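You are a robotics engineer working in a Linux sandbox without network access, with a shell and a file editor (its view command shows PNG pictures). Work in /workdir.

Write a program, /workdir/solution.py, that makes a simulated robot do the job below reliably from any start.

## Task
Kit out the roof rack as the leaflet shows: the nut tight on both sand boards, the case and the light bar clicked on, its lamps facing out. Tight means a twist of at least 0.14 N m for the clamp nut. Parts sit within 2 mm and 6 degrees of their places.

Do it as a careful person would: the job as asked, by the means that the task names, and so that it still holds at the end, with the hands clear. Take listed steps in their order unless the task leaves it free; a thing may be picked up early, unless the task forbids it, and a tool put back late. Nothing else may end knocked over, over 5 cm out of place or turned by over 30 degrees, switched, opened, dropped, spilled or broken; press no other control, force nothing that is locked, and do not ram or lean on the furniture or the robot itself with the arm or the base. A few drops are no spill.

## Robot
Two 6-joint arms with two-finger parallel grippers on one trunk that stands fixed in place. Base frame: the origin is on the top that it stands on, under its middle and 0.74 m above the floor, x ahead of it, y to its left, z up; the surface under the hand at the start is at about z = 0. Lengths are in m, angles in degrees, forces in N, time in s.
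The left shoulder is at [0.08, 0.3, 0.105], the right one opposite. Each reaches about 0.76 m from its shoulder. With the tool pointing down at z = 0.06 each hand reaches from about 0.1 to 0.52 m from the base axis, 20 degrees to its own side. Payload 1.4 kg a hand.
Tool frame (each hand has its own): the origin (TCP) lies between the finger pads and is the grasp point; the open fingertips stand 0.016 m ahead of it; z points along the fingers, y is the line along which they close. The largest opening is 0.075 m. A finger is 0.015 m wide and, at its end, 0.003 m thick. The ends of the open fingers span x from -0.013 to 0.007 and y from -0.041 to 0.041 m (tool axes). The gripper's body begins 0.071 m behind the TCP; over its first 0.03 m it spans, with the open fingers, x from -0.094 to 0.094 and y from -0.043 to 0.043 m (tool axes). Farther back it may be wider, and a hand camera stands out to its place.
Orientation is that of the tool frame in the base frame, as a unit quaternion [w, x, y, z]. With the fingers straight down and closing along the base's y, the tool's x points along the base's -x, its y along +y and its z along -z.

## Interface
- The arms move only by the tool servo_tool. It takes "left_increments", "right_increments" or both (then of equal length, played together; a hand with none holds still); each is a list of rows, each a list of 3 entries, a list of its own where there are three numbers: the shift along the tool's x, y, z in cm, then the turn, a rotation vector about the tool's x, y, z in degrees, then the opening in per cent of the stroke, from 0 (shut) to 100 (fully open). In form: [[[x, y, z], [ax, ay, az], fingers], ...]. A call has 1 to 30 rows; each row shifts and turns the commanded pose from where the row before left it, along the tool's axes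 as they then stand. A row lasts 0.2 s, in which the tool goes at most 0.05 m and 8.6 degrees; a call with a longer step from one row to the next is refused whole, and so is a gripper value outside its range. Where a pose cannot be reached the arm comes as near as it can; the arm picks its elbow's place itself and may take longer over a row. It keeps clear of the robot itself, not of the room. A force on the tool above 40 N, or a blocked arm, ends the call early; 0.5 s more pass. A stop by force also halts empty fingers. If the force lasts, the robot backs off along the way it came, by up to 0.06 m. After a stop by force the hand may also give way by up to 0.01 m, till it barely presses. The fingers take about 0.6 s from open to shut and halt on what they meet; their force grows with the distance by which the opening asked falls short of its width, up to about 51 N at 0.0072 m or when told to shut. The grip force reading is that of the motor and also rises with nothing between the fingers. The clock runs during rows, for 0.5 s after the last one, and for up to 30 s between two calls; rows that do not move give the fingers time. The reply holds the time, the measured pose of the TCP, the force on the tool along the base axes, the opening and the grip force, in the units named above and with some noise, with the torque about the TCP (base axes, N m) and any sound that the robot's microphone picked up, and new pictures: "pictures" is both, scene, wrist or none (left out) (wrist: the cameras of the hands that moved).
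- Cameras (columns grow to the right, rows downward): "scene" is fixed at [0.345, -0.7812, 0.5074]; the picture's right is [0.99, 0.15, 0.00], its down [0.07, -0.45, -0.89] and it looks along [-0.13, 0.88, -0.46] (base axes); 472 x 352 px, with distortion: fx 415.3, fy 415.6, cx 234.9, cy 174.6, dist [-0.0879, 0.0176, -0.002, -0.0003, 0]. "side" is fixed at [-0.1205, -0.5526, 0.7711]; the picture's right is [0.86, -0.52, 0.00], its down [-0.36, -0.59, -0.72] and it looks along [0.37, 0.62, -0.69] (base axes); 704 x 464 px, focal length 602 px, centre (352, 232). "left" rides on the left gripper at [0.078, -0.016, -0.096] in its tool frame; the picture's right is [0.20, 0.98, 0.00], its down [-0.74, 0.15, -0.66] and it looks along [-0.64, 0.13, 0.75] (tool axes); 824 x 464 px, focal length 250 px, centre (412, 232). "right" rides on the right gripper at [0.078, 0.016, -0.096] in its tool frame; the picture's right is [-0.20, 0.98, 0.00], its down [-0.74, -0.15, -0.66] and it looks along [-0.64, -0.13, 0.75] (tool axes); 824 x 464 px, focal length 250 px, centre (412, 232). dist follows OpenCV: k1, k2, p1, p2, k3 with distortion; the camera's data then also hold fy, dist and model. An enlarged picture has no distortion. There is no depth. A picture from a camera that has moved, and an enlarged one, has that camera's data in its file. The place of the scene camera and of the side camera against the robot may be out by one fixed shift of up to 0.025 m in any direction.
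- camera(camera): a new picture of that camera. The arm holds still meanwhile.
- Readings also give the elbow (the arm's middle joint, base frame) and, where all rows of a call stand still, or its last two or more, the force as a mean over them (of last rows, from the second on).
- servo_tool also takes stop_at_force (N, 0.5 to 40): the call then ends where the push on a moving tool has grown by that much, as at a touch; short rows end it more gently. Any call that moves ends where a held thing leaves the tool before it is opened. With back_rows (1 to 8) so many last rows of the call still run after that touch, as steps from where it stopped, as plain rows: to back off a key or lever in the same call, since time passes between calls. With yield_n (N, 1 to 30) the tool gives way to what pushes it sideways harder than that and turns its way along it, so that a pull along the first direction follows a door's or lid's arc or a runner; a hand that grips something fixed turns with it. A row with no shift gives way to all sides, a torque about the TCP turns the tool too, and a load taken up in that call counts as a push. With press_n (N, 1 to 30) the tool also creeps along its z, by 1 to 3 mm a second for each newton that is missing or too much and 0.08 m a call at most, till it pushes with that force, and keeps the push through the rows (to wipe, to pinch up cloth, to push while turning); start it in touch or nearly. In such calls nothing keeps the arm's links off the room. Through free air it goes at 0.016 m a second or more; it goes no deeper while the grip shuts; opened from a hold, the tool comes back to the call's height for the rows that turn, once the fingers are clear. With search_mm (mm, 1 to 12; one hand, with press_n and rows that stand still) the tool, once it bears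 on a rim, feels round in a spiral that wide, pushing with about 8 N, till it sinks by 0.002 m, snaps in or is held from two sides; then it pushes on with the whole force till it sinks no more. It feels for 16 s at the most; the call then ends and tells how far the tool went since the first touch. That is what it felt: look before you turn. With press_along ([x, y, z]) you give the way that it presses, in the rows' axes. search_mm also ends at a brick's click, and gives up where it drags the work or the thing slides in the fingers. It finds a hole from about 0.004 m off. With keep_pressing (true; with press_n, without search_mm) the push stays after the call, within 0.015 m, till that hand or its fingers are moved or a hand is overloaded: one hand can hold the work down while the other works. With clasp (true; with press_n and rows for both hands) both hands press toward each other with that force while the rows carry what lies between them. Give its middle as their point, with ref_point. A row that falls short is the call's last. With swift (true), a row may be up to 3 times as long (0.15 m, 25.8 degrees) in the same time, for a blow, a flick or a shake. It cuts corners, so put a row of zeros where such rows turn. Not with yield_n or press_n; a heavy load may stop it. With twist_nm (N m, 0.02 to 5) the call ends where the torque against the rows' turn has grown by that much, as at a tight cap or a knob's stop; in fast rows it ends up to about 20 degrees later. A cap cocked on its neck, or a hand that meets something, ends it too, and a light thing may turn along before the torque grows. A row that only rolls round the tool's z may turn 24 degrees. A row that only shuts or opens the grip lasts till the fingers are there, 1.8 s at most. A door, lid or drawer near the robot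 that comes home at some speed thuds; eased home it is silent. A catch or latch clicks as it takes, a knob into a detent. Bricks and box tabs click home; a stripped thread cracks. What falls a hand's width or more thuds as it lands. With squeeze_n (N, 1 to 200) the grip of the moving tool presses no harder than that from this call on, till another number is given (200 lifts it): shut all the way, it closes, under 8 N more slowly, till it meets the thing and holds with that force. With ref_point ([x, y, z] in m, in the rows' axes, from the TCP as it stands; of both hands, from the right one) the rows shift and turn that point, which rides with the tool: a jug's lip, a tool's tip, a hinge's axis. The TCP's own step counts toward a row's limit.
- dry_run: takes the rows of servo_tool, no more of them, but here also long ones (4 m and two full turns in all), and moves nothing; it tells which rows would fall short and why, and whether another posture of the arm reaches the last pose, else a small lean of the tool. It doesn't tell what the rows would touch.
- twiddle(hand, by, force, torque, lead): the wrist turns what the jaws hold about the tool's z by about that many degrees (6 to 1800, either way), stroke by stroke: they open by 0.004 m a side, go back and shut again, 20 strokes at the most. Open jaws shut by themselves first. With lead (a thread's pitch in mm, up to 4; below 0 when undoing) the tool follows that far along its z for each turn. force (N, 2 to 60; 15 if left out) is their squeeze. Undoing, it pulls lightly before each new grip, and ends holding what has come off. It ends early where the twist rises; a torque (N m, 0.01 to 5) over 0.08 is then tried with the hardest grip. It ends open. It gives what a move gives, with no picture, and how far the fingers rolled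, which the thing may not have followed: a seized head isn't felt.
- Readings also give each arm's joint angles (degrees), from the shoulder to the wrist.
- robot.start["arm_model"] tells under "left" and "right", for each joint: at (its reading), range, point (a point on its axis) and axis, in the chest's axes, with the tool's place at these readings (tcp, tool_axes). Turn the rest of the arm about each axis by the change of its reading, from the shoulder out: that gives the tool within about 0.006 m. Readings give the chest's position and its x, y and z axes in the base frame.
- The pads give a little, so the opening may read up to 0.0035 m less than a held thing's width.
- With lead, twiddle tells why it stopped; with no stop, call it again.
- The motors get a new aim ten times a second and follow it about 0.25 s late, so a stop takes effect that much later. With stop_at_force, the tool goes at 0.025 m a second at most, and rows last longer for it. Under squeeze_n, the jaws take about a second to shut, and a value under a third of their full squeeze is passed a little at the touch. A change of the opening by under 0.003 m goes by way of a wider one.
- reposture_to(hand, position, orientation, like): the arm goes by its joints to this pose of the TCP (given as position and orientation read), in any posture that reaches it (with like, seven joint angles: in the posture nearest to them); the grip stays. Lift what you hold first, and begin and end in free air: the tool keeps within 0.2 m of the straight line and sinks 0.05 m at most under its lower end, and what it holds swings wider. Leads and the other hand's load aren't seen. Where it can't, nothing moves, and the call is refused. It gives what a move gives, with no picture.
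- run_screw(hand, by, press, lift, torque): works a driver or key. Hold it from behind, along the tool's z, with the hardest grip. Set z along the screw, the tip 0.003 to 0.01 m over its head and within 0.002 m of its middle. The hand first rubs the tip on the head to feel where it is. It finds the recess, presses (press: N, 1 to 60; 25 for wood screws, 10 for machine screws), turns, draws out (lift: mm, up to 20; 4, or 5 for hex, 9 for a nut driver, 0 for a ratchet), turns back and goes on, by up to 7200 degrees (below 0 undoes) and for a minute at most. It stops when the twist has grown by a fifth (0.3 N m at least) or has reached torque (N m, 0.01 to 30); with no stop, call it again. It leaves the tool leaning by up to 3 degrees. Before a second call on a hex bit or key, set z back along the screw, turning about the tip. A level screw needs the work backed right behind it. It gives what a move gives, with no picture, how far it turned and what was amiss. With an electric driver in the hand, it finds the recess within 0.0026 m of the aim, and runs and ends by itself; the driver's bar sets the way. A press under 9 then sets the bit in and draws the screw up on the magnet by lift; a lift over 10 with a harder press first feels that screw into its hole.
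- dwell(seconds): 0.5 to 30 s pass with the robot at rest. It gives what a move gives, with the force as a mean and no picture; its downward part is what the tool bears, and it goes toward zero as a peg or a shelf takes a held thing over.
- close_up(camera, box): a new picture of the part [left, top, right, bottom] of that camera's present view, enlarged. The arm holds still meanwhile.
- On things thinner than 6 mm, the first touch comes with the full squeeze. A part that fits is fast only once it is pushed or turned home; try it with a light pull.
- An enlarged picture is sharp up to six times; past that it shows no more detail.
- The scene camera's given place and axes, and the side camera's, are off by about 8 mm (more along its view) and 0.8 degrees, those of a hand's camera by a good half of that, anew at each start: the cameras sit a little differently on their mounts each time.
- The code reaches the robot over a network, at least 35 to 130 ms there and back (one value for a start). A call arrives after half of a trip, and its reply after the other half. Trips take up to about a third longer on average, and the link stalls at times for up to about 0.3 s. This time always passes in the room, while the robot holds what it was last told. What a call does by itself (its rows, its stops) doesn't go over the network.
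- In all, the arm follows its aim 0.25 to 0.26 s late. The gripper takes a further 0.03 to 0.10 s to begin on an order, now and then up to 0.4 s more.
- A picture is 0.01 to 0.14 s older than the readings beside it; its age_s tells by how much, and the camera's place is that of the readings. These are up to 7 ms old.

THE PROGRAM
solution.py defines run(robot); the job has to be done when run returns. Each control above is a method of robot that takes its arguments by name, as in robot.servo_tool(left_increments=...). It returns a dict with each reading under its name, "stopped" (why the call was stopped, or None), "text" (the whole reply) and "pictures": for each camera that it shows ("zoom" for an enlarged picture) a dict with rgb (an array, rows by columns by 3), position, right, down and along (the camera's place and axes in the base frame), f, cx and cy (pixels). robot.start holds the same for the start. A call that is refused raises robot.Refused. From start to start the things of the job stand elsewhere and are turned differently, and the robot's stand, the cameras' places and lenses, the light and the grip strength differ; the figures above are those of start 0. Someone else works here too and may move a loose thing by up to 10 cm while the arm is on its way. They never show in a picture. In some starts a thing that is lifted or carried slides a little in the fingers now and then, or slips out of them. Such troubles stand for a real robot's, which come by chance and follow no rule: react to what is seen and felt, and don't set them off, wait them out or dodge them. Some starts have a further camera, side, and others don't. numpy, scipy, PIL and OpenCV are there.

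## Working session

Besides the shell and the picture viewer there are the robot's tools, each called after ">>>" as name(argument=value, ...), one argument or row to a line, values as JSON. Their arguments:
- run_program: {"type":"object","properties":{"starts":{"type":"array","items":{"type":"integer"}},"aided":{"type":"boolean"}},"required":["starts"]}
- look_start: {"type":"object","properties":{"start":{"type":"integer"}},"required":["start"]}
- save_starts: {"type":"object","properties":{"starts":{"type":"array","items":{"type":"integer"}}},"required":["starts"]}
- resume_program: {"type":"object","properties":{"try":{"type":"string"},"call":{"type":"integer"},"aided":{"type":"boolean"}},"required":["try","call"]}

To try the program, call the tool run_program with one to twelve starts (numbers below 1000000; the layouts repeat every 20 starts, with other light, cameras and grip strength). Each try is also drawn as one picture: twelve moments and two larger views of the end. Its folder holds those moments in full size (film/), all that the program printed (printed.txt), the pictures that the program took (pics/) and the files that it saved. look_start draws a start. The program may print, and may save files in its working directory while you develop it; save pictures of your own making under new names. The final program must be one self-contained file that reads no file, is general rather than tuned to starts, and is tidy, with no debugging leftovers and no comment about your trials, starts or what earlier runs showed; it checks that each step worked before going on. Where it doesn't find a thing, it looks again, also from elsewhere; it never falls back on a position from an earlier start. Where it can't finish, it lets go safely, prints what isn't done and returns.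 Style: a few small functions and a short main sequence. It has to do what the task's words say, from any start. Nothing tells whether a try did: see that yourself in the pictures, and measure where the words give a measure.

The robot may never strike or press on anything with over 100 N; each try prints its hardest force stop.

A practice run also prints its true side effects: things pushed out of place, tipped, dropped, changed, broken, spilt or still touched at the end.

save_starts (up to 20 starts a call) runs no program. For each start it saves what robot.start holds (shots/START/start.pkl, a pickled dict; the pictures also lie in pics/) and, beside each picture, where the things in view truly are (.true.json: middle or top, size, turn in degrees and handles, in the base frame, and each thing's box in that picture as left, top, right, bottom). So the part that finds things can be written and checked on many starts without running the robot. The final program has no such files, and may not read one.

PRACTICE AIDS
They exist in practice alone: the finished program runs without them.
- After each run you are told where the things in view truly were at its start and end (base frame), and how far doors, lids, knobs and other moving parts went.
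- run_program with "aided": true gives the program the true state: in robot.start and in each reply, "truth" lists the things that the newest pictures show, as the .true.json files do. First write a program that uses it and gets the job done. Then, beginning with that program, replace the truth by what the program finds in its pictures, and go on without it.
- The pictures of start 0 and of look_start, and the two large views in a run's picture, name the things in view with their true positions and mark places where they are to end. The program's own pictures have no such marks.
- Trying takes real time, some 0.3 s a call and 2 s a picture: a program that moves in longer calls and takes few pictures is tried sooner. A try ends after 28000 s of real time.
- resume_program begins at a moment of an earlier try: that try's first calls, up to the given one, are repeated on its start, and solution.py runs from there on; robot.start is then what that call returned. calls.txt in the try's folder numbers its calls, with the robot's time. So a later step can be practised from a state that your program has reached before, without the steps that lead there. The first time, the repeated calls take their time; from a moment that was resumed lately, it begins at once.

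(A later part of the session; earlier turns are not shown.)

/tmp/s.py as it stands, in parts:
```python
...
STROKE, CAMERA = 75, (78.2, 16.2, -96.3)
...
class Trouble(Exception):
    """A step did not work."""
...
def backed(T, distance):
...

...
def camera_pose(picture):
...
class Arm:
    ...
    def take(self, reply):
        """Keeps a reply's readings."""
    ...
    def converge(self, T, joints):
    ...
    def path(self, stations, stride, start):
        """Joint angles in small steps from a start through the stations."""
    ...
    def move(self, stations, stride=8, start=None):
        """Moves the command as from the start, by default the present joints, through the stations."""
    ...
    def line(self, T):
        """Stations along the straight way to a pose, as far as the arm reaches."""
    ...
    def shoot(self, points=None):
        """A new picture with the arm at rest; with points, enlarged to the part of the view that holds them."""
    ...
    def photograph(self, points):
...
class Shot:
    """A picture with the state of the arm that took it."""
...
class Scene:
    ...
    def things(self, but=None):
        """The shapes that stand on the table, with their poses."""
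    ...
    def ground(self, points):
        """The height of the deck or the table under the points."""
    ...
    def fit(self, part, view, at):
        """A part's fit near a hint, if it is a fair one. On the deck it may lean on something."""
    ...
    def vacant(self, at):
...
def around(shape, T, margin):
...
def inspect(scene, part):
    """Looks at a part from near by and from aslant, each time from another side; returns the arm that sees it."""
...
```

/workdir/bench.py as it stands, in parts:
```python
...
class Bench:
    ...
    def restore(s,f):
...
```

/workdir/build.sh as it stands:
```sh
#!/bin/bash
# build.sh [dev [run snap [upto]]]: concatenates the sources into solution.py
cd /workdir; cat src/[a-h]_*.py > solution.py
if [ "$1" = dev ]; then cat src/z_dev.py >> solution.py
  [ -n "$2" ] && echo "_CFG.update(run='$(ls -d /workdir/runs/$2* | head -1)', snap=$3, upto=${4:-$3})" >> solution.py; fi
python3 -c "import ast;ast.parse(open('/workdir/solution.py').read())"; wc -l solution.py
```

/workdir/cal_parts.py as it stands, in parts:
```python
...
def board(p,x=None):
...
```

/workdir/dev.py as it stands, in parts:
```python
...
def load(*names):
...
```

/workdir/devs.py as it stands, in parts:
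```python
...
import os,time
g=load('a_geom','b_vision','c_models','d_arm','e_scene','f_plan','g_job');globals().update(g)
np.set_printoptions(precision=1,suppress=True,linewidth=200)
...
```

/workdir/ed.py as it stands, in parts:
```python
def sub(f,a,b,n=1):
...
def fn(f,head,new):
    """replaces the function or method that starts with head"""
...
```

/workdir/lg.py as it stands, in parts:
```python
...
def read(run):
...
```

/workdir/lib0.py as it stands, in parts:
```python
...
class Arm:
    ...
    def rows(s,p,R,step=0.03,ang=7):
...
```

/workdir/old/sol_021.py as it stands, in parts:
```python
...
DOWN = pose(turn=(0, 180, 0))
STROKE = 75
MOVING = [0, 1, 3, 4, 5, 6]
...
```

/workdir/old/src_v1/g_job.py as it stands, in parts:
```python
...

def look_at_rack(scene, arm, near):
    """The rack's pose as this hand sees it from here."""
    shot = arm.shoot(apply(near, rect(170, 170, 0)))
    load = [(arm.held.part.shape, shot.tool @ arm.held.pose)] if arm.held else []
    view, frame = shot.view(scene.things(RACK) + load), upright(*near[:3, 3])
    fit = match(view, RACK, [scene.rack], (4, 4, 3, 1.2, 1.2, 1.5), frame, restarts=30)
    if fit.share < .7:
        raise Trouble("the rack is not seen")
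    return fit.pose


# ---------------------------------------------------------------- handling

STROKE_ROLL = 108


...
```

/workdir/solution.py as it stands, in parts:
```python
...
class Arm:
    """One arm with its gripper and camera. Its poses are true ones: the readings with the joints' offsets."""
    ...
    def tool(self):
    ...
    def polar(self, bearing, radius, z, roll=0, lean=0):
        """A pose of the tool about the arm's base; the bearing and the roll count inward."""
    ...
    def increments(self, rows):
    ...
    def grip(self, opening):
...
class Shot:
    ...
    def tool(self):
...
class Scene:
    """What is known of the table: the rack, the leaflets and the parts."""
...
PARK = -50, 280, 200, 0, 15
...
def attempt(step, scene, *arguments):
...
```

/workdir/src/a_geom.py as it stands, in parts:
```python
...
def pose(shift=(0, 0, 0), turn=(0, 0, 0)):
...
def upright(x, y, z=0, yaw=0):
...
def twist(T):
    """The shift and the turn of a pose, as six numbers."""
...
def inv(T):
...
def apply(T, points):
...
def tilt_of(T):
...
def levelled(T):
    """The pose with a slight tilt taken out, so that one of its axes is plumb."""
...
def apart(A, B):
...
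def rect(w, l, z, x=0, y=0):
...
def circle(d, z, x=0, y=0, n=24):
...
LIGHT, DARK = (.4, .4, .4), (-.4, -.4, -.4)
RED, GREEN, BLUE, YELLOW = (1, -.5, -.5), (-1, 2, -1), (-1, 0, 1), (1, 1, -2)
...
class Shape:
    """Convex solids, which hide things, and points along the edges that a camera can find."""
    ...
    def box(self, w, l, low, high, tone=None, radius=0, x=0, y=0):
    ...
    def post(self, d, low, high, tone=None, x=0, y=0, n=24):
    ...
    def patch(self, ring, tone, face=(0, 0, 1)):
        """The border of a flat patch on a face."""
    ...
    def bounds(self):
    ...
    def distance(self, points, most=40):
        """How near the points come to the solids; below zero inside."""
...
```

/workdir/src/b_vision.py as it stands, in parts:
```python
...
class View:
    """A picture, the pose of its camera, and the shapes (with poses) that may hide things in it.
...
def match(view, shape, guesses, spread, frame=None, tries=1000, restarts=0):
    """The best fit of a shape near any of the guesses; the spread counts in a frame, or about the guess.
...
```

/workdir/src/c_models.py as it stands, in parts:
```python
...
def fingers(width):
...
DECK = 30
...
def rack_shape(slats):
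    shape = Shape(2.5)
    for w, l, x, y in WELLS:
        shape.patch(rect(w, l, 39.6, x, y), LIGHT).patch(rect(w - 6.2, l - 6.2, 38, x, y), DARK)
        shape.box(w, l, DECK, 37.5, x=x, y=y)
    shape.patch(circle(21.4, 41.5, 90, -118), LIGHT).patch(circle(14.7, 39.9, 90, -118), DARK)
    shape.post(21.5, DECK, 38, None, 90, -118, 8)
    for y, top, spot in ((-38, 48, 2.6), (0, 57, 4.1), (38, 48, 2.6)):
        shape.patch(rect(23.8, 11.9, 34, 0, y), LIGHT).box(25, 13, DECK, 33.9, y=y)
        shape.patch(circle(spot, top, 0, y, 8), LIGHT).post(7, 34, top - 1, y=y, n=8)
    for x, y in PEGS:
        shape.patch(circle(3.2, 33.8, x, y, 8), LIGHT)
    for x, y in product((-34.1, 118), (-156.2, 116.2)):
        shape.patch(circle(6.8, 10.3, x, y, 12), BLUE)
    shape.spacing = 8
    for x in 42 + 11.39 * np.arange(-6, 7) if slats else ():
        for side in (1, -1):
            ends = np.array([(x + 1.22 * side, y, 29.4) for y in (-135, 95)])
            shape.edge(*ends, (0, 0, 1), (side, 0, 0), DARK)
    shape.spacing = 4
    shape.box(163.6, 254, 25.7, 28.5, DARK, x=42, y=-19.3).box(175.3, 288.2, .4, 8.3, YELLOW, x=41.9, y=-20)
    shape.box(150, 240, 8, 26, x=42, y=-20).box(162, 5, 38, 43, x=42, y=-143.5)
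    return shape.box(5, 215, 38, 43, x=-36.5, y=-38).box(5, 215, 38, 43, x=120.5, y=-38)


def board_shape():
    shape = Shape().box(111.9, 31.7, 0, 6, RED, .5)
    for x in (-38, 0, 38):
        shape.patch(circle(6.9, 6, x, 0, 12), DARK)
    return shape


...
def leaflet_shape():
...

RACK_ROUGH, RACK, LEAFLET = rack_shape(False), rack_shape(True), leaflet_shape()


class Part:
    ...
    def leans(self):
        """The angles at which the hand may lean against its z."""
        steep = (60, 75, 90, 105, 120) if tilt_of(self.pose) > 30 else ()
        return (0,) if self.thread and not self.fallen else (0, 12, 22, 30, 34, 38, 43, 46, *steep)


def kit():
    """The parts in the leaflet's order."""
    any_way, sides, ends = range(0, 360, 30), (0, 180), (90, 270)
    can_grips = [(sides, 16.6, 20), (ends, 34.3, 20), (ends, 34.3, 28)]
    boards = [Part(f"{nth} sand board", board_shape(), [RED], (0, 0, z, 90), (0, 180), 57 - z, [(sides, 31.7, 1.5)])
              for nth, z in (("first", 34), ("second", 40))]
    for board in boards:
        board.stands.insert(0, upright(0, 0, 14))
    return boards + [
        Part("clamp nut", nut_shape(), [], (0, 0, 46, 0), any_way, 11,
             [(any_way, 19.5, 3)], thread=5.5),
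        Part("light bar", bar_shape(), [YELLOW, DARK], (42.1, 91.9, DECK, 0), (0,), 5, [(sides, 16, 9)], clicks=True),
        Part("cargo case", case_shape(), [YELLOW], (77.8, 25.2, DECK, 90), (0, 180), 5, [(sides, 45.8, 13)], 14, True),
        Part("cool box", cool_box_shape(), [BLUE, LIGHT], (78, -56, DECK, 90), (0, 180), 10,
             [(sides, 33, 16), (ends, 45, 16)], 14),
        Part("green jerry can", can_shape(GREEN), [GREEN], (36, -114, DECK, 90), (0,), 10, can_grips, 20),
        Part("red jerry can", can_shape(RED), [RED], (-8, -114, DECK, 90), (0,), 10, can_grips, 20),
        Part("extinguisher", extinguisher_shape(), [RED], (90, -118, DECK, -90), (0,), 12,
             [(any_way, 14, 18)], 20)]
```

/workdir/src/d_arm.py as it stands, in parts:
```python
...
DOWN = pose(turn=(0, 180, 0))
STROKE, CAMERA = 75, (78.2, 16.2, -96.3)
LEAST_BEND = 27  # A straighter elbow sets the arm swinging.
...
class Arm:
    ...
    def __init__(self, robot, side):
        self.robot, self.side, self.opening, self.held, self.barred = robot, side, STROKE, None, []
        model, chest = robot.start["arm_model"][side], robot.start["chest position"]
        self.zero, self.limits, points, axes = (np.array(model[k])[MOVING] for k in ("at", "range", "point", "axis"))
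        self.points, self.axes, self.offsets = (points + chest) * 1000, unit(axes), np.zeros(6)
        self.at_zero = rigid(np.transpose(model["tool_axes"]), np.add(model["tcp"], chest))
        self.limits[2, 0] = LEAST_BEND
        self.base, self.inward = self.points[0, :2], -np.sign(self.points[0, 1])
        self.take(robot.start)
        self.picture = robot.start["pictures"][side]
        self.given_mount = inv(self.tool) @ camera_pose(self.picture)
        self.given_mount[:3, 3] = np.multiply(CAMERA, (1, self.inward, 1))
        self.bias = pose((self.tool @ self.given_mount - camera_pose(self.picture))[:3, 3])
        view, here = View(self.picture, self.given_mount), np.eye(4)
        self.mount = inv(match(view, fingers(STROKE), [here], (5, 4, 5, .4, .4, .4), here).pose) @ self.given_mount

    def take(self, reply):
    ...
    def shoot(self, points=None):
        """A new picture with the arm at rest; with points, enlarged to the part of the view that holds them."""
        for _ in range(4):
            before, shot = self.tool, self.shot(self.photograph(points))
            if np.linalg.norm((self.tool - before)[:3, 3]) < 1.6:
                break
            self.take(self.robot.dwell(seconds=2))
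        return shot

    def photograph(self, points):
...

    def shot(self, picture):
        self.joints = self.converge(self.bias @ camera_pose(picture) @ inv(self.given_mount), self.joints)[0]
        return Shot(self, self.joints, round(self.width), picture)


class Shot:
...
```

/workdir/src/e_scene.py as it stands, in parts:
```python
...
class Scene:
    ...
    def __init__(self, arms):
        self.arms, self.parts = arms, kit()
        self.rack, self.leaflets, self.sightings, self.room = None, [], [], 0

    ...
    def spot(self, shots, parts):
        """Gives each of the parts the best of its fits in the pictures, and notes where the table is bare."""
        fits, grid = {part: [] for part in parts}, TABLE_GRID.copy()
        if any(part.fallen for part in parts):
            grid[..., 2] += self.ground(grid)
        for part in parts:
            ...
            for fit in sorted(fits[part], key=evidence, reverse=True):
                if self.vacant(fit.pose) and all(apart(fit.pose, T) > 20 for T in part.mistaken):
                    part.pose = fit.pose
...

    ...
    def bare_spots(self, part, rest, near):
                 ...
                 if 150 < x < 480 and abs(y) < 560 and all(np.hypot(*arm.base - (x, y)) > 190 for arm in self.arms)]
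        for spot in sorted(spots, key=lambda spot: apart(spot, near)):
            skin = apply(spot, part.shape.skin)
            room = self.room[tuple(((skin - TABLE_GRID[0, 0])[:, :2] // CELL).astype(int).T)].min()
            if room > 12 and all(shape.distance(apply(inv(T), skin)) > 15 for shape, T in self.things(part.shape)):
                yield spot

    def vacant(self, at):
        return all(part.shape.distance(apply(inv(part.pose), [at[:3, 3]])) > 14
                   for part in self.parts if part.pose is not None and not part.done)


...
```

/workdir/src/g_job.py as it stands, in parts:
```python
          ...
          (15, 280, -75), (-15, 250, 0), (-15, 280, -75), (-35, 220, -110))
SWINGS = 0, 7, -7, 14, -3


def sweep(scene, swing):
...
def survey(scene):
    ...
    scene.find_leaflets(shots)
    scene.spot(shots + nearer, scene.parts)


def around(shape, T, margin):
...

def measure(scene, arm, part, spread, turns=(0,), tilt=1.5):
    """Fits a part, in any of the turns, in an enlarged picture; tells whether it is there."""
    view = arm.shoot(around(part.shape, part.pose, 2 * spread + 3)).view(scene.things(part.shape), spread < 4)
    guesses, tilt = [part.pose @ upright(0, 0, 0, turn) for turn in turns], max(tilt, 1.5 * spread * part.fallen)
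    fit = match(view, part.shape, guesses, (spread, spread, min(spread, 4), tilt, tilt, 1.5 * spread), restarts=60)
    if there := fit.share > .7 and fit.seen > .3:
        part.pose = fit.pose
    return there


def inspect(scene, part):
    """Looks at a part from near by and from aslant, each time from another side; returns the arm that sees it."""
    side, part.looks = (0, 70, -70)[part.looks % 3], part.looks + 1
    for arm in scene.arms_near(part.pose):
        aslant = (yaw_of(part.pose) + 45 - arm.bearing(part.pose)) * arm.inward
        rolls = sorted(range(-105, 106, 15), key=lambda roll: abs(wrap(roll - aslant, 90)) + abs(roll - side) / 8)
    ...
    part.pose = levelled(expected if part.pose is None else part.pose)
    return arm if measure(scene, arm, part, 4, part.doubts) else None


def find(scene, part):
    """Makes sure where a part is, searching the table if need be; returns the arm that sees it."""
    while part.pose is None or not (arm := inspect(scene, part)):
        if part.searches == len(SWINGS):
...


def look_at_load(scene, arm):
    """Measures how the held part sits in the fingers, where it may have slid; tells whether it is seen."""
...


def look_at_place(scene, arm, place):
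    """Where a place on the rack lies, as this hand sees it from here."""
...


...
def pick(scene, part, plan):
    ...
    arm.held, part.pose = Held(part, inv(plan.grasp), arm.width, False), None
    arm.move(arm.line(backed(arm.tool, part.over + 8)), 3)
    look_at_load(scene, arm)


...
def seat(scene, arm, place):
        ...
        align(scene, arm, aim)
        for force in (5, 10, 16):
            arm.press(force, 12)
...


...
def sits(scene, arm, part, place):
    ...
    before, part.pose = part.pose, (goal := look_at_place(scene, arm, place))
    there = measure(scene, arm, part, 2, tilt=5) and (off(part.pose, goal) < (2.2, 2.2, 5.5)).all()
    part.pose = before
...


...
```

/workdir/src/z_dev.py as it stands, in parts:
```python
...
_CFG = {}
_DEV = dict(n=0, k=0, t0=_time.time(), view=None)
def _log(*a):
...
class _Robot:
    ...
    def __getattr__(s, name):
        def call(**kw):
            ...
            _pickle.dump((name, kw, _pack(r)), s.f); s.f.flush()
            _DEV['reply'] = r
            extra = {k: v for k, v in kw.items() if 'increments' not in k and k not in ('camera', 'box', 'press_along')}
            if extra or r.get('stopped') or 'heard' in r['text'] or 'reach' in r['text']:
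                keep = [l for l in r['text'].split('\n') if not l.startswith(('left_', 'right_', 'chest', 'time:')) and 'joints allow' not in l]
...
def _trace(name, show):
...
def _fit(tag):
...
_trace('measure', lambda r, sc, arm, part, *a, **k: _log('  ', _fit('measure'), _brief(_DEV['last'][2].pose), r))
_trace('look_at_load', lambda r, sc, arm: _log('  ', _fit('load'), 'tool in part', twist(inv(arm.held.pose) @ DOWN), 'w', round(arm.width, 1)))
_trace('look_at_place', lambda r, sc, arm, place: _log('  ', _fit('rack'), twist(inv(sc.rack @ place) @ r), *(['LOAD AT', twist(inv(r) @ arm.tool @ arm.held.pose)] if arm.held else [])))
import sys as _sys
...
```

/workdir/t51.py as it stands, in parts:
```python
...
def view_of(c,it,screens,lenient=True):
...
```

```bash
cd /workdir && cat ed.py; cp -r src old/src_026; cat > e1.py <<'E'
from ed import *
sub('c_models','''    shape = Shape().box(111.9, 31.7, 0, 6, RED, .5)
    for x in (-38, 0, 38):
        shape.patch(circle(6.9, 6, x, 0, 12), DARK)''','''    shape = Shape().box(112, 32, 0, 5, RED, .5)
    for x in (-38, 0, 38):
        shape.patch(circle(7, 4.95, x, 0, 12), DARK)''')
sub('c_models','''PEGS = ''','''RING = 90, -118
PEGS = ''')
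sub('c_models','''    shape.patch(circle(21.4, 41.5, 90, -118), LIGHT).patch(circle(14.7, 39.9, 90, -118), DARK)
    shape.post(21.5, DECK, 38, None, 90, -118, 8)''','''    shape.patch(circle(21.4, 41.5, *RING), LIGHT).patch(circle(14.7, 39.9, *RING), DARK)
    shape.post(21.5, DECK, 38, None, *RING, 8)''')
sub('c_models','(90, -118, DECK, -90)','(*RING, DECK, -90)')
sub('c_models','''rack_shape(True), leaflet_shape()
''','''rack_shape(True), leaflet_shape()
UNDER_BOARD = Shape().box(136, 64, -14, 0)
''')
sub('c_models','''        return (0,) if self.thread and not self.fallen else (0, 12, 22, 30, 34, 38, 43, 46, *steep)''','''        return 0, 12, 22, 30, 34, 38, 43, 46, *steep''')
# readings instead of the camera's given place
sub('d_arm','STROKE, CAMERA = 75, (78.2, 16.2, -96.3)','STROKE = 75')
sub('d_arm','''        self.given_mount = inv(self.tool) @ camera_pose(self.picture)
        self.given_mount[:3, 3] = np.multiply(CAMERA, (1, self.inward, 1))
        self.bias = pose((self.tool @ self.given_mount - camera_pose(self.picture))[:3, 3])
        view, here = View(self.picture, self.given_mount), np.eye(4)
        self.mount = inv(match(view, fingers(STROKE), [here], (5, 4, 5, .4, .4, .4), here).pose) @ self.given_mount
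''','''        given, here = inv(self.tool) @ camera_pose(self.picture), np.eye(4)
        seen = match(View(self.picture, given), fingers(STROKE), [here], (5, 4, 5, .4, .4, .4), here)
        self.mount = inv(seen.pose) @ given
''')
sub('d_arm','''        for _ in range(4):
            before, shot = self.tool, self.shot(self.photograph(points))
            if np.linalg.norm((self.tool - before)[:3, 3]) < 1.6:
                break
            self.take(self.robot.dwell(seconds=2))
        return shot
''','''        for seconds in (.5, .7, 1, 1.5, 2, 3):
            before = self.tool
            self.take(self.robot.dwell(seconds=seconds))
            if np.linalg.norm((self.tool - before)[:3, 3]) < .8:
                break
        return Shot(self, self.joints, round(self.width), self.photograph(points))
''')
sub('d_arm','''
    def shot(self, picture):
        self.joints = self.converge(self.bias @ camera_pose(picture) @ inv(self.given_mount), self.joints)[0]
        return Shot(self, self.joints, round(self.width), picture)
''','')
# scene
sub('e_scene','''        self.rack, self.leaflets, self.sightings, self.room = None, [], [], 0''','''        self.rack, self.leaflets, self.board_rest, self.sightings, self.room = None, [], [], [], 0''')
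sub('e_scene','if self.vacant(fit.pose) and all','if self.vacant(part, fit.pose) and all')
sub('e_scene','''        for spot in sorted(spots, key=lambda spot: apart(spot, near)):''','''        things = self.things(part.shape) + self.board_rest
        for spot in sorted(spots, key=lambda spot: apart(spot, near)):''')
sub('e_scene','for shape, T in self.things(part.shape)):\n                yield','for shape, T in things):\n                yield')
sub('e_scene','''    def vacant(self, at):
        return all(part.shape.distance(apply(inv(part.pose), [at[:3, 3]])) > 14
                   for part in self.parts if part.pose is not None and not part.done)
''','''    def vacant(self, part, at):
        """Whether nothing stands at a pose that could be taken for the part: another part, or the ring for the nut."""
        middle = apply(at, [part.shape.bounds.mean(0)])
        others = [other for other in self.parts if other is not part and other.pose is not None]
        return ((part.tones or apart(at, self.rack @ upright(*RING)) > 20)
                and all(other.shape.distance(apply(inv(other.pose), middle)) > (.5 if other.done else 10) for other in others))
''')
sub('g_job','''    scene.spot(shots + nearer, scene.parts)
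''','''    scene.spot(shots + nearer, scene.parts)
    scene.board_rest = [(UNDER_BOARD, board.pose) for board in scene.parts[:2] if board.pose is not None]
''')
E
python3 e1.py
```

```text
def sub(f,a,b,n=1):
    p=f'/workdir/src/{f}.py';s=open(p).read();assert s.count(a)>=1,(f,a);assert n!=1 or s.count(a)==1,(f,a,s.count(a));open(p,'w').write(s.replace(a,b))
def fn(f,head,new):
    """replaces the function or method that starts with head"""
    p=f'/workdir/src/{f}.py';L=open(p).read().split('\n');i=[k for k,l in enumerate(L) if l.lstrip().startswith(head)];assert len(i)==1,(head,i);i=i[0]
    ind=len(L[i])-len(L[i].lstrip());j=i+1
    while j<len(L) and (not L[j].strip() or len(L[j])-len(L[j].lstrip())>ind): j+=1
    while not L[j-1].strip(): j-=1
    L[i:j]=new.strip('\n').split('\n');open(p,'w').write('\n'.join(L))
```

```bash
cd /workdir && cat > t57.py <<'E'
"""collects the measure pictures of the logged runs"""
from bench import *
import re
def nums(s): return np.array([float(x) for x in re.findall(r'-?\d+\.?\d*',s)])
def shot(B,n):
    e=B.L[n];arm=[a for a in B.scene.arms if a.side==e[1]['camera']][0];k=n
    while k>0 and not (B.L[k] and (B.L[k][0]=='dwell' or B.L[k][0]=='servo_tool' and arm.side+'_increments' in B.L[k][1])): k-=1
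    arm.take(B.L[k][2]);return arm
cases=[]
for d in sorted(glob.glob('/workdir/runs/02[136]_start*')):
    run=os.path.basename(d);lines=open(d+'/log.txt').read().split('\n');B=None
    for i,l in enumerate(lines):
        m=re.match(r'\[(\d+)\|',l)
        if not m: continue
        n=int(m[1])
        if '#### MOUNT' in l:
            name=l.split('MOUNT ')[1]
            if B is None: B=Bench(run,n)
            else: B.restore(f'{d}/snap_{n}.pkl')
        elif B and ' measure share' in l and B.L[n][0]=='close_up':
            arm=shot(B,n);T=pose(*nums(re.findall(r'\[[^\]|]*\]',l)[-1]).reshape(2,3));nx=lines[i+1]+lines[i+2]
            kind='inspect' if '= inspect' in lines[i+1] else 'sits' if ' rack share' in lines[i-1] and (' off ' in lines[i+1]) else 'pick'
            c=dict(run=run,n=n,name=name,kind=kind,T=T,share=nums(l.split('share')[1])[0],pic=B.L[n][2]['pictures']['zoom'],tool=arm.tool,mount=arm.mount,width=round(arm.width),rack=B.scene.rack,done=[(p.name,p.pose) for p in B.scene.parts if p.pose is not None and p.name!=name])
            if kind=='sits': c['goal']=T@inv(pose(*nums(lines[i+1].split('off')[1]).reshape(2,3)))
            cases.append(c)
pickle.dump(cases,open('/tmp/measures.pkl','wb'));print(len(cases))
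E
python3 t57.py
cat > t58.py <<'E'
from t51 import *
M=pickle.load(open('/tmp/measures.pkl','rb'))
def one(a):
    c,var=a;things=[(K[n].shape,T) for n,T in c['done']]+[(RACK,c['rack'])]
    if 'nored' in var: things=[(RACK,c['rack'])]
    v=view_of(c,c,things,'strict' not in var)
    f=match(v,K[c['name']].shape,[c['goal']],(2,2,2,5,5,3),restarts=60)
    return np.r_[twist(inv(c['goal'])@f.pose),f.share*100,f.seen*100]
if __name__=='__main__':
  for name in('first','second'):
    sel=[c for c in M if c['kind']=='sits' and name in c['name']]
    with Pool(2) as P:
        for var in ('red','nored','strict','strict_nored'):
            a=np.array(P.map(one,[(c,var) for c in sel]));print(name,var,len(a),'med',np.median(a,0),'sd',a.std(0),'min',a.min(0),'max',a.max(0))
            if name=='second': print('   ',' '.join(f"{c['run'][-2:]}:{r[0]:.1f},{r[2]:.1f}" for c,r in zip(sel,a)))
E
python3 t58.py; python3 t51.py second hard hard_nored; python3 t51.py first hard
```

```text
1069
first red 22 med [ -0.1  -0.2   0.7   0.   -0.   -0.2 100.   80.3] sd [0.5 0.5 0.4 0.3 0.2 0.3 2.4 3.4] min [-1.6 -1.6 -0.4 -0.8 -0.6 -0.8 92.3 80. ] max [  0.8   0.4   1.3   0.6   0.3   0.3 100.   90. ]
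first nored 22 med [ -0.1  -0.2   0.7   0.   -0.   -0.2 100.   80.3] sd [0.5 0.5 0.4 0.3 0.2 0.3 2.4 3.4] min [-1.6 -1.6 -0.4 -0.8 -0.6 -0.8 92.3 80. ] max [  0.8   0.4   1.3   0.6   0.3   0.3 100.   90. ]
first strict 22 med [-0.1 -0.2  0.7  0.  -0.  -0.2 99.  80.3] sd [0.6 0.5 0.4 0.3 0.2 0.3 3.1 3.4] min [-1.6 -1.6 -0.4 -0.7 -0.4 -0.8 90.3 79.4] max [  1.3   0.4   1.3   0.6   0.3   0.3 100.   90. ]
first strict_nored 22 med [-0.1 -0.2  0.7  0.  -0.  -0.2 99.  80.3] sd [0.6 0.5 0.4 0.3 0.2 0.3 3.1 3.4] min [-1.6 -1.6 -0.4 -0.7 -0.4 -0.8 90.3 79.4] max [  1.3   0.4   1.3   0.6   0.3   0.3 100.   90. ]
second red 28 med [-0.1 -0.3  0.9 -0.   0.1 -0.1 97.6 71.7] sd [ 0.9  0.6  1.6  0.5  1.1  0.3  6.9 11.6] min [-1.5 -1.4 -5.1 -1.7 -3.2 -0.5 73.5 47.8] max [  1.8   1.5   4.4   0.6   1.7   0.7 100.   91.1]
    41:-1.2,0.4 42:1.4,1.4 48:-1.0,1.2 61:-1.0,0.8 62:0.1,0.9 63:-0.2,0.8 64:0.7,0.7 65:1.2,0.4 66:1.6,1.9 66:-1.5,2.9 66:0.0,0.9 69:-1.1,1.1 70:-0.8,0.1 71:0.4,1.0 72:1.8,1.9 73:1.1,-5.1 73:-1.4,0.7 73:-0.3,4.1 73:-0.2,4.4 74:0.5,0.4 75:-0.0,0.3 76:-0.6,1.0 77:-0.0,-0.1 78:-0.3,1.0 78:-0.1,1.6 78:-0.2,1.6 79:-0.0,0.5 80:-0.0,1.7
second nored 28 med [ 0.3 -0.2  1.  -0.  -0.  -0.1 97.3 88.1] sd [1.1 0.7 2.1 0.9 0.9 0.4 7.  5.7] min [-1.9 -1.7 -5.3 -1.6 -3.2 -0.9 77.2 80. ] max [  3.6   1.5   6.1   3.3   1.    0.7 100.   97.2]
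    41:0.3,0.0 42:1.4,1.4 48:-0.9,1.1 61:-0.9,0.8 62:0.7,1.1 63:-0.2,0.9 64:0.6,0.2 65:1.3,0.9 66:3.6,2.4 66:-1.9,3.0 66:-0.5,1.0 69:-1.2,1.6 70:0.4,0.8 71:-0.2,0.8 72:0.5,1.2 73:0.5,-5.3 73:-1.3,0.6 73:2.4,6.1 73:-0.2,4.4 74:0.5,0.4 75:0.1,0.2 76:-1.4,1.3 77:-0.1,0.7 78:-0.3,1.0 78:0.3,5.2 78:0.3,5.2 79:1.3,1.1 80:1.0,2.2
second strict 28 med [-0.1 -0.3  0.9 -0.   0.1 -0.1 94.5 71.7] sd [ 0.9  0.6  1.6  0.5  1.1  0.3  6.9 11.5] min [-1.5 -1.4 -5.1 -1.7 -3.2 -0.5 75.4 47.8] max [  2.    1.5   4.4   0.6   1.8   0.6 100.   90.6]
    41:-1.2,0.4 42:1.4,1.4 48:-1.0,1.2 61:-1.0,0.8 62:0.1,0.9 63:-0.2,0.6 64:0.7,0.7 65:1.0,-0.1 66:2.0,2.0 66:-1.5,2.9 66:0.0,0.9 69:-1.1,1.1 70:-0.8,0.0 71:0.4,1.0 72:1.8,2.0 73:1.1,-5.1 73:-1.4,0.6 73:-0.2,4.2 73:-0.2,4.4 74:0.5,0.4 75:-0.0,0.3 76:-0.6,1.0 77:-0.0,-0.1 78:-0.3,1.0 78:-0.1,1.6 78:-0.2,1.5 79:-0.0,0.5 80:-0.0,1.7
second strict_nored 28 med [ 0.2 -0.2  1.3  0.  -0.2 -0.1 91.6 89.2] sd [1.8 0.7 1.9 0.8 1.1 0.4 6.9 4.5] min [-3.4 -1.7 -5.  -1.5 -3.2 -0.9 75.2 80. ] max [  3.6   1.5   5.3   3.5   1.4   0.6 100.   96.7]
    41:-2.7,0.8 42:1.4,1.4 48:-3.0,1.6 61:-3.2,1.3 62:0.7,1.1 63:-0.2,0.7 64:0.6,0.2 65:0.2,0.6 66:3.6,2.5 66:-3.4,3.4 66:-3.2,1.3 69:-1.2,1.6 70:0.4,0.8 71:1.8,1.3 72:1.7,1.8 73:0.6,-5.0 73:-1.3,0.6 73:-0.2,4.2 73:-0.2,4.4 74:0.5,0.4 75:1.6,0.3 76:-1.4,1.3 77:-0.1,0.7 78:-0.3,1.0 78:0.3,5.2 78:0.3,5.3 79:2.7,1.2 80:1.1,2.2
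== hard
seated n 24 mean [ 0.  -0.1  1.3 -0.1  0.1 -0.2] sd [0.8 0.4 1.4 0.7 0.7 0.3] max [2.  0.9 4.3 2.8 1.4 1. ]
step median [0.06, 0.0, 0.1, 0.0, 0.08, 0.0] p90 [0.68, 0.0, 0.37, 0.0, 0.76, 0.0]
41:3.7 42:1.5 48:0.4 61:0.5 62:0.1 63:0.2 64:0.8 65:0.8 66:0.3 66:0.3 66:2.4 67:0.0 69:0.6 70:0.4 71:0.6 72:0.5 73:0.0 73:0.8 73:0.2 74:0.3 75:10.3 75:0.2 76:0.8 77:3.0 78:3.8 79:8.3 80:0.6
== hard_nored
seated n 24 mean [-0.1 -0.1  1.3 -0.1 -0.  -0.1] sd [0.7 0.4 1.5 0.7 0.6 0.3] max [2.  0.9 5.  2.8 1.2 1. ]
step median [0.04, 0.0, 0.06, 0.0, 0.05, 0.0] p90 [0.64, 0.0, 0.4, 0.0, 0.74, 0.0]
41:3.7 42:0.1 48:0.3 61:0.2 62:0.1 63:0.4 64:0.2 65:0.8 66:0.2 66:1.1 66:2.2 67:0.0 69:0.1 70:0.1 71:0.3 72:0.1 73:0.0 73:0.1 73:0.2 74:0.3 75:10.3 75:0.2 76:1.8 77:2.8 78:3.7 79:8.5 80:0.4
== hard
seated n 22 mean [ 0.1 -0.   0.8 -0.1  0.1 -0.2] sd [0.6 0.5 0.2 0.8 0.2 0.3] max [1.3 0.9 1.4 3.  0.7 0.9]
step median [0.05, 0.0, 0.07, 0.0, 0.08, 0.0] p90 [0.21, 0.0, 0.28, 0.0, 0.64, 0.0]
41:3.9 42:0.2 48:0.3 61:0.4 62:4.8 63:0.2 64:0.3 65:0.3 66:0.3 67:0.4 69:0.0 70:5.5 71:0.5 72:0.1 73:2.4 74:0.2 75:0.3 76:0.3 77:0.3 78:0.3 79:0.2 80:0.3
```

```bash
cd /workdir && cat > e2.py <<'E'
from ed import *
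sub('c_models','box(112, 32, 0, 5, RED, .5)','box(112, 32, .6, 5.6, RED, .5)')
sub('c_models','circle(7, 4.95, x, 0, 12)','circle(7, 5.55, x, 0, 12)')
fn('g_job','def measure','''
def measure(scene, arm, part, spread, turns=(0,), tilt=1.5):
    """Fits a part, in any of the turns, in an enlarged picture; tells whether it is there.

    Failing that, it allows for glare and for a part that leans on something."""
    shot = arm.shoot(around(part.shape, part.pose, 2 * spread + 3))
    guesses, tilt = [part.pose @ upright(0, 0, 0, turn) for turn in turns], max(tilt, 1.5 * spread * part.fallen)
    for lenient, tilt in ((spread < 4, tilt), (True, tilt), (True, 12)):
        fit = match(shot.view(scene.things(part.shape), lenient), part.shape, guesses,
                    (spread, spread, min(spread, 4), tilt, tilt, 1.5 * spread), restarts=60)
        if fit.share > .7 and fit.seen > .3:
            part.pose = fit.pose
            return True
    return False
''')
sub('g_job','''    return arm if measure(scene, arm, part, 4, part.doubts) else None
''','''    if not measure(scene, arm, part, 4, part.doubts):
        return None
    if scene.ground(part.pose[:3, 3]):
        part.pose = scene.rack @ inv(look_at_rack(scene, arm, part.pose)) @ part.pose
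    return arm if scene.vacant(part, part.pose) else None
''')
sub('g_job','not (arm := inspect(scene, part)):','not (arm := inspect(scene, part) or inspect(scene, part)):')
fn('g_job','def look_at_load','''
def look_at_load(scene, arm, spread=SLIDING):
    """Measures how the held part sits in the fingers, where it may have slid; tells whether it is seen."""
    shape = arm.held.part.shape
    view = arm.shoot(around(shape, arm.tool @ arm.held.pose, 6)).view(scene.things(), lenient=True)
    fit = match(view, shape, [arm.tool @ arm.held.pose], spread, arm.tool, restarts=120)
    if fit.share > .65:
        arm.held = arm.held._replace(pose=inv(arm.tool) @ fit.pose)
    return fit.share > .65
''')
sub('g_job','SWINGS = 0, 7, -7, 14, -3\n','SWINGS = 0, 7, -7, 14, -3\nGRASPED, SLIDING = (4, .7, 4, 1.5, 8, 1.5), (4, .03, 4, .1, 8, .1)\n')
fn('g_job','def look_at_place','''
def look_at_rack(scene, arm, near):
    """Where the rack stands, as this hand sees it from here round a pose."""
    load = [(arm.held.part.shape, arm.tool @ arm.held.pose)] if arm.held else []
    for size in (170, 400):
        view = arm.shoot(near[:3, 3] + rect(size, size, 0)).view(scene.things(RACK) + load)
        fit = match(view, RACK, [scene.rack], (4, 4, 3, 1.2, 1.2, 1.5), upright(*near[:3, 3]), restarts=30)
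        if fit.share > .72:
            return fit.pose
    raise Trouble("the rack is not seen")


def look_at_place(scene, arm, place):
    return look_at_rack(scene, arm, scene.rack @ place) @ place
''')
sub('g_job','''    arm.move(arm.line(backed(arm.tool, part.over + 8)), 3)
    look_at_load(scene, arm)
''','''    arm.move(arm.line(backed(arm.tool, part.over + 8)), 3)
    look_at_load(scene, arm, GRASPED)
''')
sub('g_job','for force in (5, 10, 16):','for force in (5, 10, 16) if part.clicks else (5, 9):')
sub('g_job','< (2.2, 2.2, 5.5)','< (3, 3.2, 5.5)')
E
python3 e2.py; cat > t59.py <<'E'
from t51 import *
import sys
M=pickle.load(open('/tmp/measures.pkl','rb'))
def one(c):
    things=[(K[n].shape,T) for n,T in c['done']]+[(RACK,c['rack'])];out=[]
    for lenient,tilt in ((False,1.5),(True,1.5),(True,12)):
        f=match(view_of(c,c,things,lenient),K[c['name']].shape,[levelled(c['T'])],(4,4,4,tilt,tilt,6),restarts=60);out.append(f"{f.share:.2f} {twist(f.pose)[:3]} tilt {tilt_of(f.pose):.0f}")
    return out
sel=[c for c in M if c['share']<.74 and c['run'][:3]=='026']
with Pool(2) as P:
    for c,o in zip(sel,P.map(one,sel)): print(c['run'][-2:],c['n'],c['name'],c['share'],' | '.join(o))
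E
python3 t59.py
```

```text
72 392 cool box 0.0 0.01 [ 395.  -275.4   -2.6] tilt 0 | 0.01 [ 395.6 -277.2   -1.9] tilt 0 | 0.00 [ 395.4 -276.4   -2.2] tilt 4
73 105 second sand board 0.0 0.00 [309.4  99.4  30.6] tilt 0 | 0.53 [312.1  88.2  28.9] tilt 1 | 0.50 [311.4  90.4  33.7] tilt 6
75 240 clamp nut 0.67 0.69 [474.7 100.5   3.6] tilt 1 | 0.69 [474.7 100.5   3.6] tilt 1 | 0.70 [474.6 100.3   3.4] tilt 1
75 463 light bar 0.73 0.73 [205.1 245.8  -1.7] tilt 0 | 0.86 [205.1 246.1  -1.5] tilt 1 | 0.92 [204.9 246.5  -1. ] tilt 2
76 149 clamp nut 0.52 0.57 [262.1  60.9   4.4] tilt 0 | 0.57 [262.1  60.9   4.4] tilt 0 | 0.87 [263.2  60.7   1.1] tilt 19
76 208 clamp nut 0.59 0.62 [261.5  57.7   4.1] tilt 0 | 0.62 [261.5  57.7   4.1] tilt 0 | 0.80 [262.   60.6   2.5] tilt 14
76 310 clamp nut 0.64 0.66 [ 379.4 -240.7   45.5] tilt 8 | 0.66 [ 379.4 -240.7   45.5] tilt 8 | 0.86 [ 379.7 -239.4   47.7] tilt 4
76 368 clamp nut 0.58 0.61 [265.7  61.6   6.6] tilt 0 | 0.61 [265.7  61.6   6.6] tilt 0 | 0.77 [264.1  60.8   1.1] tilt 16
76 431 clamp nut 0.0 0.84 [ 284.  -232.3   23.3] tilt 12 | 0.84 [ 284.  -232.3   23.3] tilt 12 | 0.00 [ 285.7 -233.1   23.8] tilt 12
76 490 clamp nut 0.51 0.54 [ 327.5 -264.8   36.1] tilt 0 | 0.54 [ 327.5 -264.8   36.1] tilt 0 | 0.56 [ 326.9 -264.8   36.9] tilt 2
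76 493 clamp nut 0.51 0.52 [ 371.4 -263.3   33.7] tilt 20 | 0.52 [ 371.4 -263.3   33.7] tilt 20 | 0.54 [ 377.6 -266.6   39.8] tilt 20
76 496 clamp nut 0.0 0.00 [ 361.6 -265.8   16.3] tilt 0 | 0.00 [ 361.6 -265.8   16.3] tilt 0 | 0.51 [ 363.  -270.4   18.6] tilt 7
76 499 clamp nut 0.41 0.46 [ 370.9 -266.2   38.2] tilt 12 | 0.46 [ 370.9 -266.2   38.2] tilt 12 | 0.53 [ 371.7 -262.9   37.2] tilt 32
76 502 clamp nut 0.55 0.52 [ 366.  -262.2   31.3] tilt 11 | 0.52 [ 366.  -262.2   31.3] tilt 11 | 0.52 [ 365.6 -262.4   31.6] tilt 16
76 505 clamp nut 0.0 0.00 [ 361.6 -265.8   16.3] tilt 0 | 0.00 [ 361.6 -265.8   16.3] tilt 0 | 0.00 [ 361.6 -265.8   16.3] tilt 0
77 152 clamp nut 0.15 0.26 [417.8 371.6   4. ] tilt 0 | 0.26 [417.8 371.6   4. ] tilt 0 | 0.33 [418.1 369.8   3.8] tilt 8
77 155 clamp nut 0.72 0.72 [373.9 331.7   0.2] tilt 0 | 0.72 [373.9 331.7   0.2] tilt 0 | 0.71 [373.9 331.6   0.1] tilt 0
78 130 clamp nut 0.73 0.74 [371.6 352.5   0.1] tilt 1 | 0.74 [371.6 352.5   0.1] tilt 1 | 0.78 [370.8 352.3   1.6] tilt 3
78 285 light bar 0.59 0.60 [527.9 379.1   1.7] tilt 1 | 0.94 [528.2 379.3   1.9] tilt 0 | 0.92 [528.3 379.9   3.4] tilt 2
78 292 light bar 0.63 0.59 [529.6 382.7  15.8] tilt 3 | 0.91 [528.3 381.9  14.3] tilt 1 | 0.95 [531.6 380.9   9.2] tilt 9
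78 501 extinguisher 0.72 0.74 [ 110.8 -175.7    1.2] tilt 1 | 0.82 [ 110.8 -175.7    1.4] tilt 1 | 0.91 [ 110.5 -172.9    1.5] tilt 5
```

```bash
cd /workdir && cat > e3.py <<'E'
from ed import *
sub('g_job','''    for lenient, tilt in ((spread < 4, tilt), (True, tilt), (True, 12)):''','''    for lenient, tilt, least in ((spread < 4, tilt, .78), (True, tilt, .72), (True, 12, .66)):''')
sub('g_job','if fit.share > .7 and fit.seen > .3:','if fit.share > least and fit.seen > .3:')
sub('z_dev',"if k not in ('camera', 'box', 'press_along')}" if False else "k not in ('camera', 'box', 'press_along')}","k not in ('camera', 'box', 'press_along') and (k, v) != ('seconds', .5)}")
sub('z_dev',"_trace('look_at_load', lambda r, sc, arm: ","_trace('look_at_load', lambda r, sc, arm, *a: ")
sub('z_dev',"_trace('look_at_place',","_trace('look_at_rack', lambda r, sc, arm, near: _sys._getframe(2).f_code.co_name == 'inspect' and _log('  ', _fit('rack')))\n_trace('look_at_place',")
sub('z_dev',"            _DEV['reply'] = r\n","            _DEV['reply'] = r\n            for t in r.get('truth') or (): _DEV.setdefault('truth', {})[t['name'], round(t['centre'][0] * 25), round(t['centre'][1] * 25)] = _DEV['n'], t\n")
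E
python3 e3.py; cat > x_drop.py <<'E'


# ---- drop test: lets parts fall on their way, and goes on past parts that fail
_RND = {}
_NAMES = dict(board='sand board', nut='clamp nut', bar='light bar', case='model cargo case', box='model cool box', can='model jerry can', extinguisher='model extinguisher')


def _truth(part, since):
    return [(n, np.multiply(t['centre'], 1000), t.get('yaw'), t.get('tilt')) for n, t in _DEV.get('truth', {}).values()
            if t['name'] == _NAMES[part.name.split()[-1]] and n > since]


_servo = Arm.servo


def _dropping(arm, rows, **options):
    if arm.held and arm.held.part.name in _RND['todo'] and len(rows) > 7 and _sys._getframe(3).f_code.co_name == 'cross':
        part = arm.held.part
        _RND['todo'].remove(part.name)
        k = _RND['r'].integers(1, len(rows) - 1)
        _servo(arm, rows[:k][:-2])
        arm.held = None
        inc = arm.increments(list(rows[:k][-2:]) + list(rows[k:k + 2]))
        for row in list(inc.values())[0][-2:]: row[2] = min(100, (arm.width + 12) / .75)
        arm.take(arm.robot.servo_tool(**inc)); arm.grip(0)
        part.pose, part.fallen = upright(*arm.tool[:2, 3], DECK), True
        _RND['at'] = _DEV['n']
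        _log('DROPPED', part.name, arm.tool[:3, 3])
        raise Trouble(f"drop {part.name}")
    return _servo(arm, rows, **options)


Arm.servo = _dropping
_trace('find', lambda r, sc, part: part.fallen and _log('   FOUND', twist(part.pose), 'tilt', round(tilt_of(part.pose)), 'TRUTH', _truth(part, _DEV['n'] - 8)))


def _run(robot):
    scene = Scene([Arm(robot, "right"), Arm(robot, "left")])
    _RND['r'] = np.random.default_rng(int(robot.start['pictures']['left']['rgb'].sum()))
    _RND['todo'] = [p.name for p in scene.parts if _RND['r'].random() < _CFG.get('p', .5) and _CFG.get('only', '') in p.name]
    out = []
    if attempt(survey, scene):
        for part in scene.parts:
            drop = part.name in _RND['todo']
            for k in range(8):
                if not part.done and part.searches < 3:
                    attempt(mount, scene, part)
                for arm in scene.arms:
                    if arm.held:
                        attempt(put_down, scene, arm)
            if drop or not part.done:
                _log('RESULT', part.name, 'dropped' * drop, part.done, _truth(part, _RND.get('at', 0)) if not part.done else '')
                out.append((part.name, part.done))
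    for arm in scene.arms:
        attempt(cross, scene, arm, arm.polar(*PARK))
    print(out)
E
grep -n "_getframe" src/z_dev.py | cut -c1-120; sed -n '/^def _dev_move/,/^Arm.move/p' src/z_dev.py; ./build.sh dev; cat x_drop.py >> solution.py; python3 - <<'E'
import lg
L=lg.read('025_start0');print([ (e[0],list(e[2].keys())[-3:]) for e in L[:4]]); print(L[0][2]['truth'][:2])
E
```

```text
102:_trace('look_at_rack', lambda r, sc, arm, near: _sys._getframe(2).f_code.co_name == 'inspect' and _log('  ', _fit('r
105:_trace('off', lambda r, T, goal: _sys._getframe(2).f_code.co_name in ('pick', 'align', 'sits') and _log('     off', 
def _dev_move(arm, stations, stride=8, start=None):
    _move(arm, stations, stride, start)
    if stride < 5:
        aim = arm.pose_at(stations[-1])
        _log('       move', stride, 'miss', (arm.tool - aim)[:3, 3])


Arm.move = _dev_move
1523 solution.py
[('start', ['truth', 'pictures', 'arm_model']), ('servo_tool', ['chest axes', 'truth', 'pictures']), ('dwell', ['chest axes', 'truth', 'pictures']), ('camera', ['taken', 'truth', 'pictures'])]
[{'name': 'sand board', 'centre': [0.297, 0.311, 0.017], 'size': [0.112, 0.032, 0.006], 'yaw': -18.0, 'tilt': 0, 'foot_top_z': [0.014, 0.02]}, {'name': 'sand board', 'centre': [0.279, 0.256, 0.017], 'size': [0.112, 0.032, 0.006], 'yaw': -18.0, 'tilt': 0, 'foot_top_z': [0.014, 0.02]}]
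```

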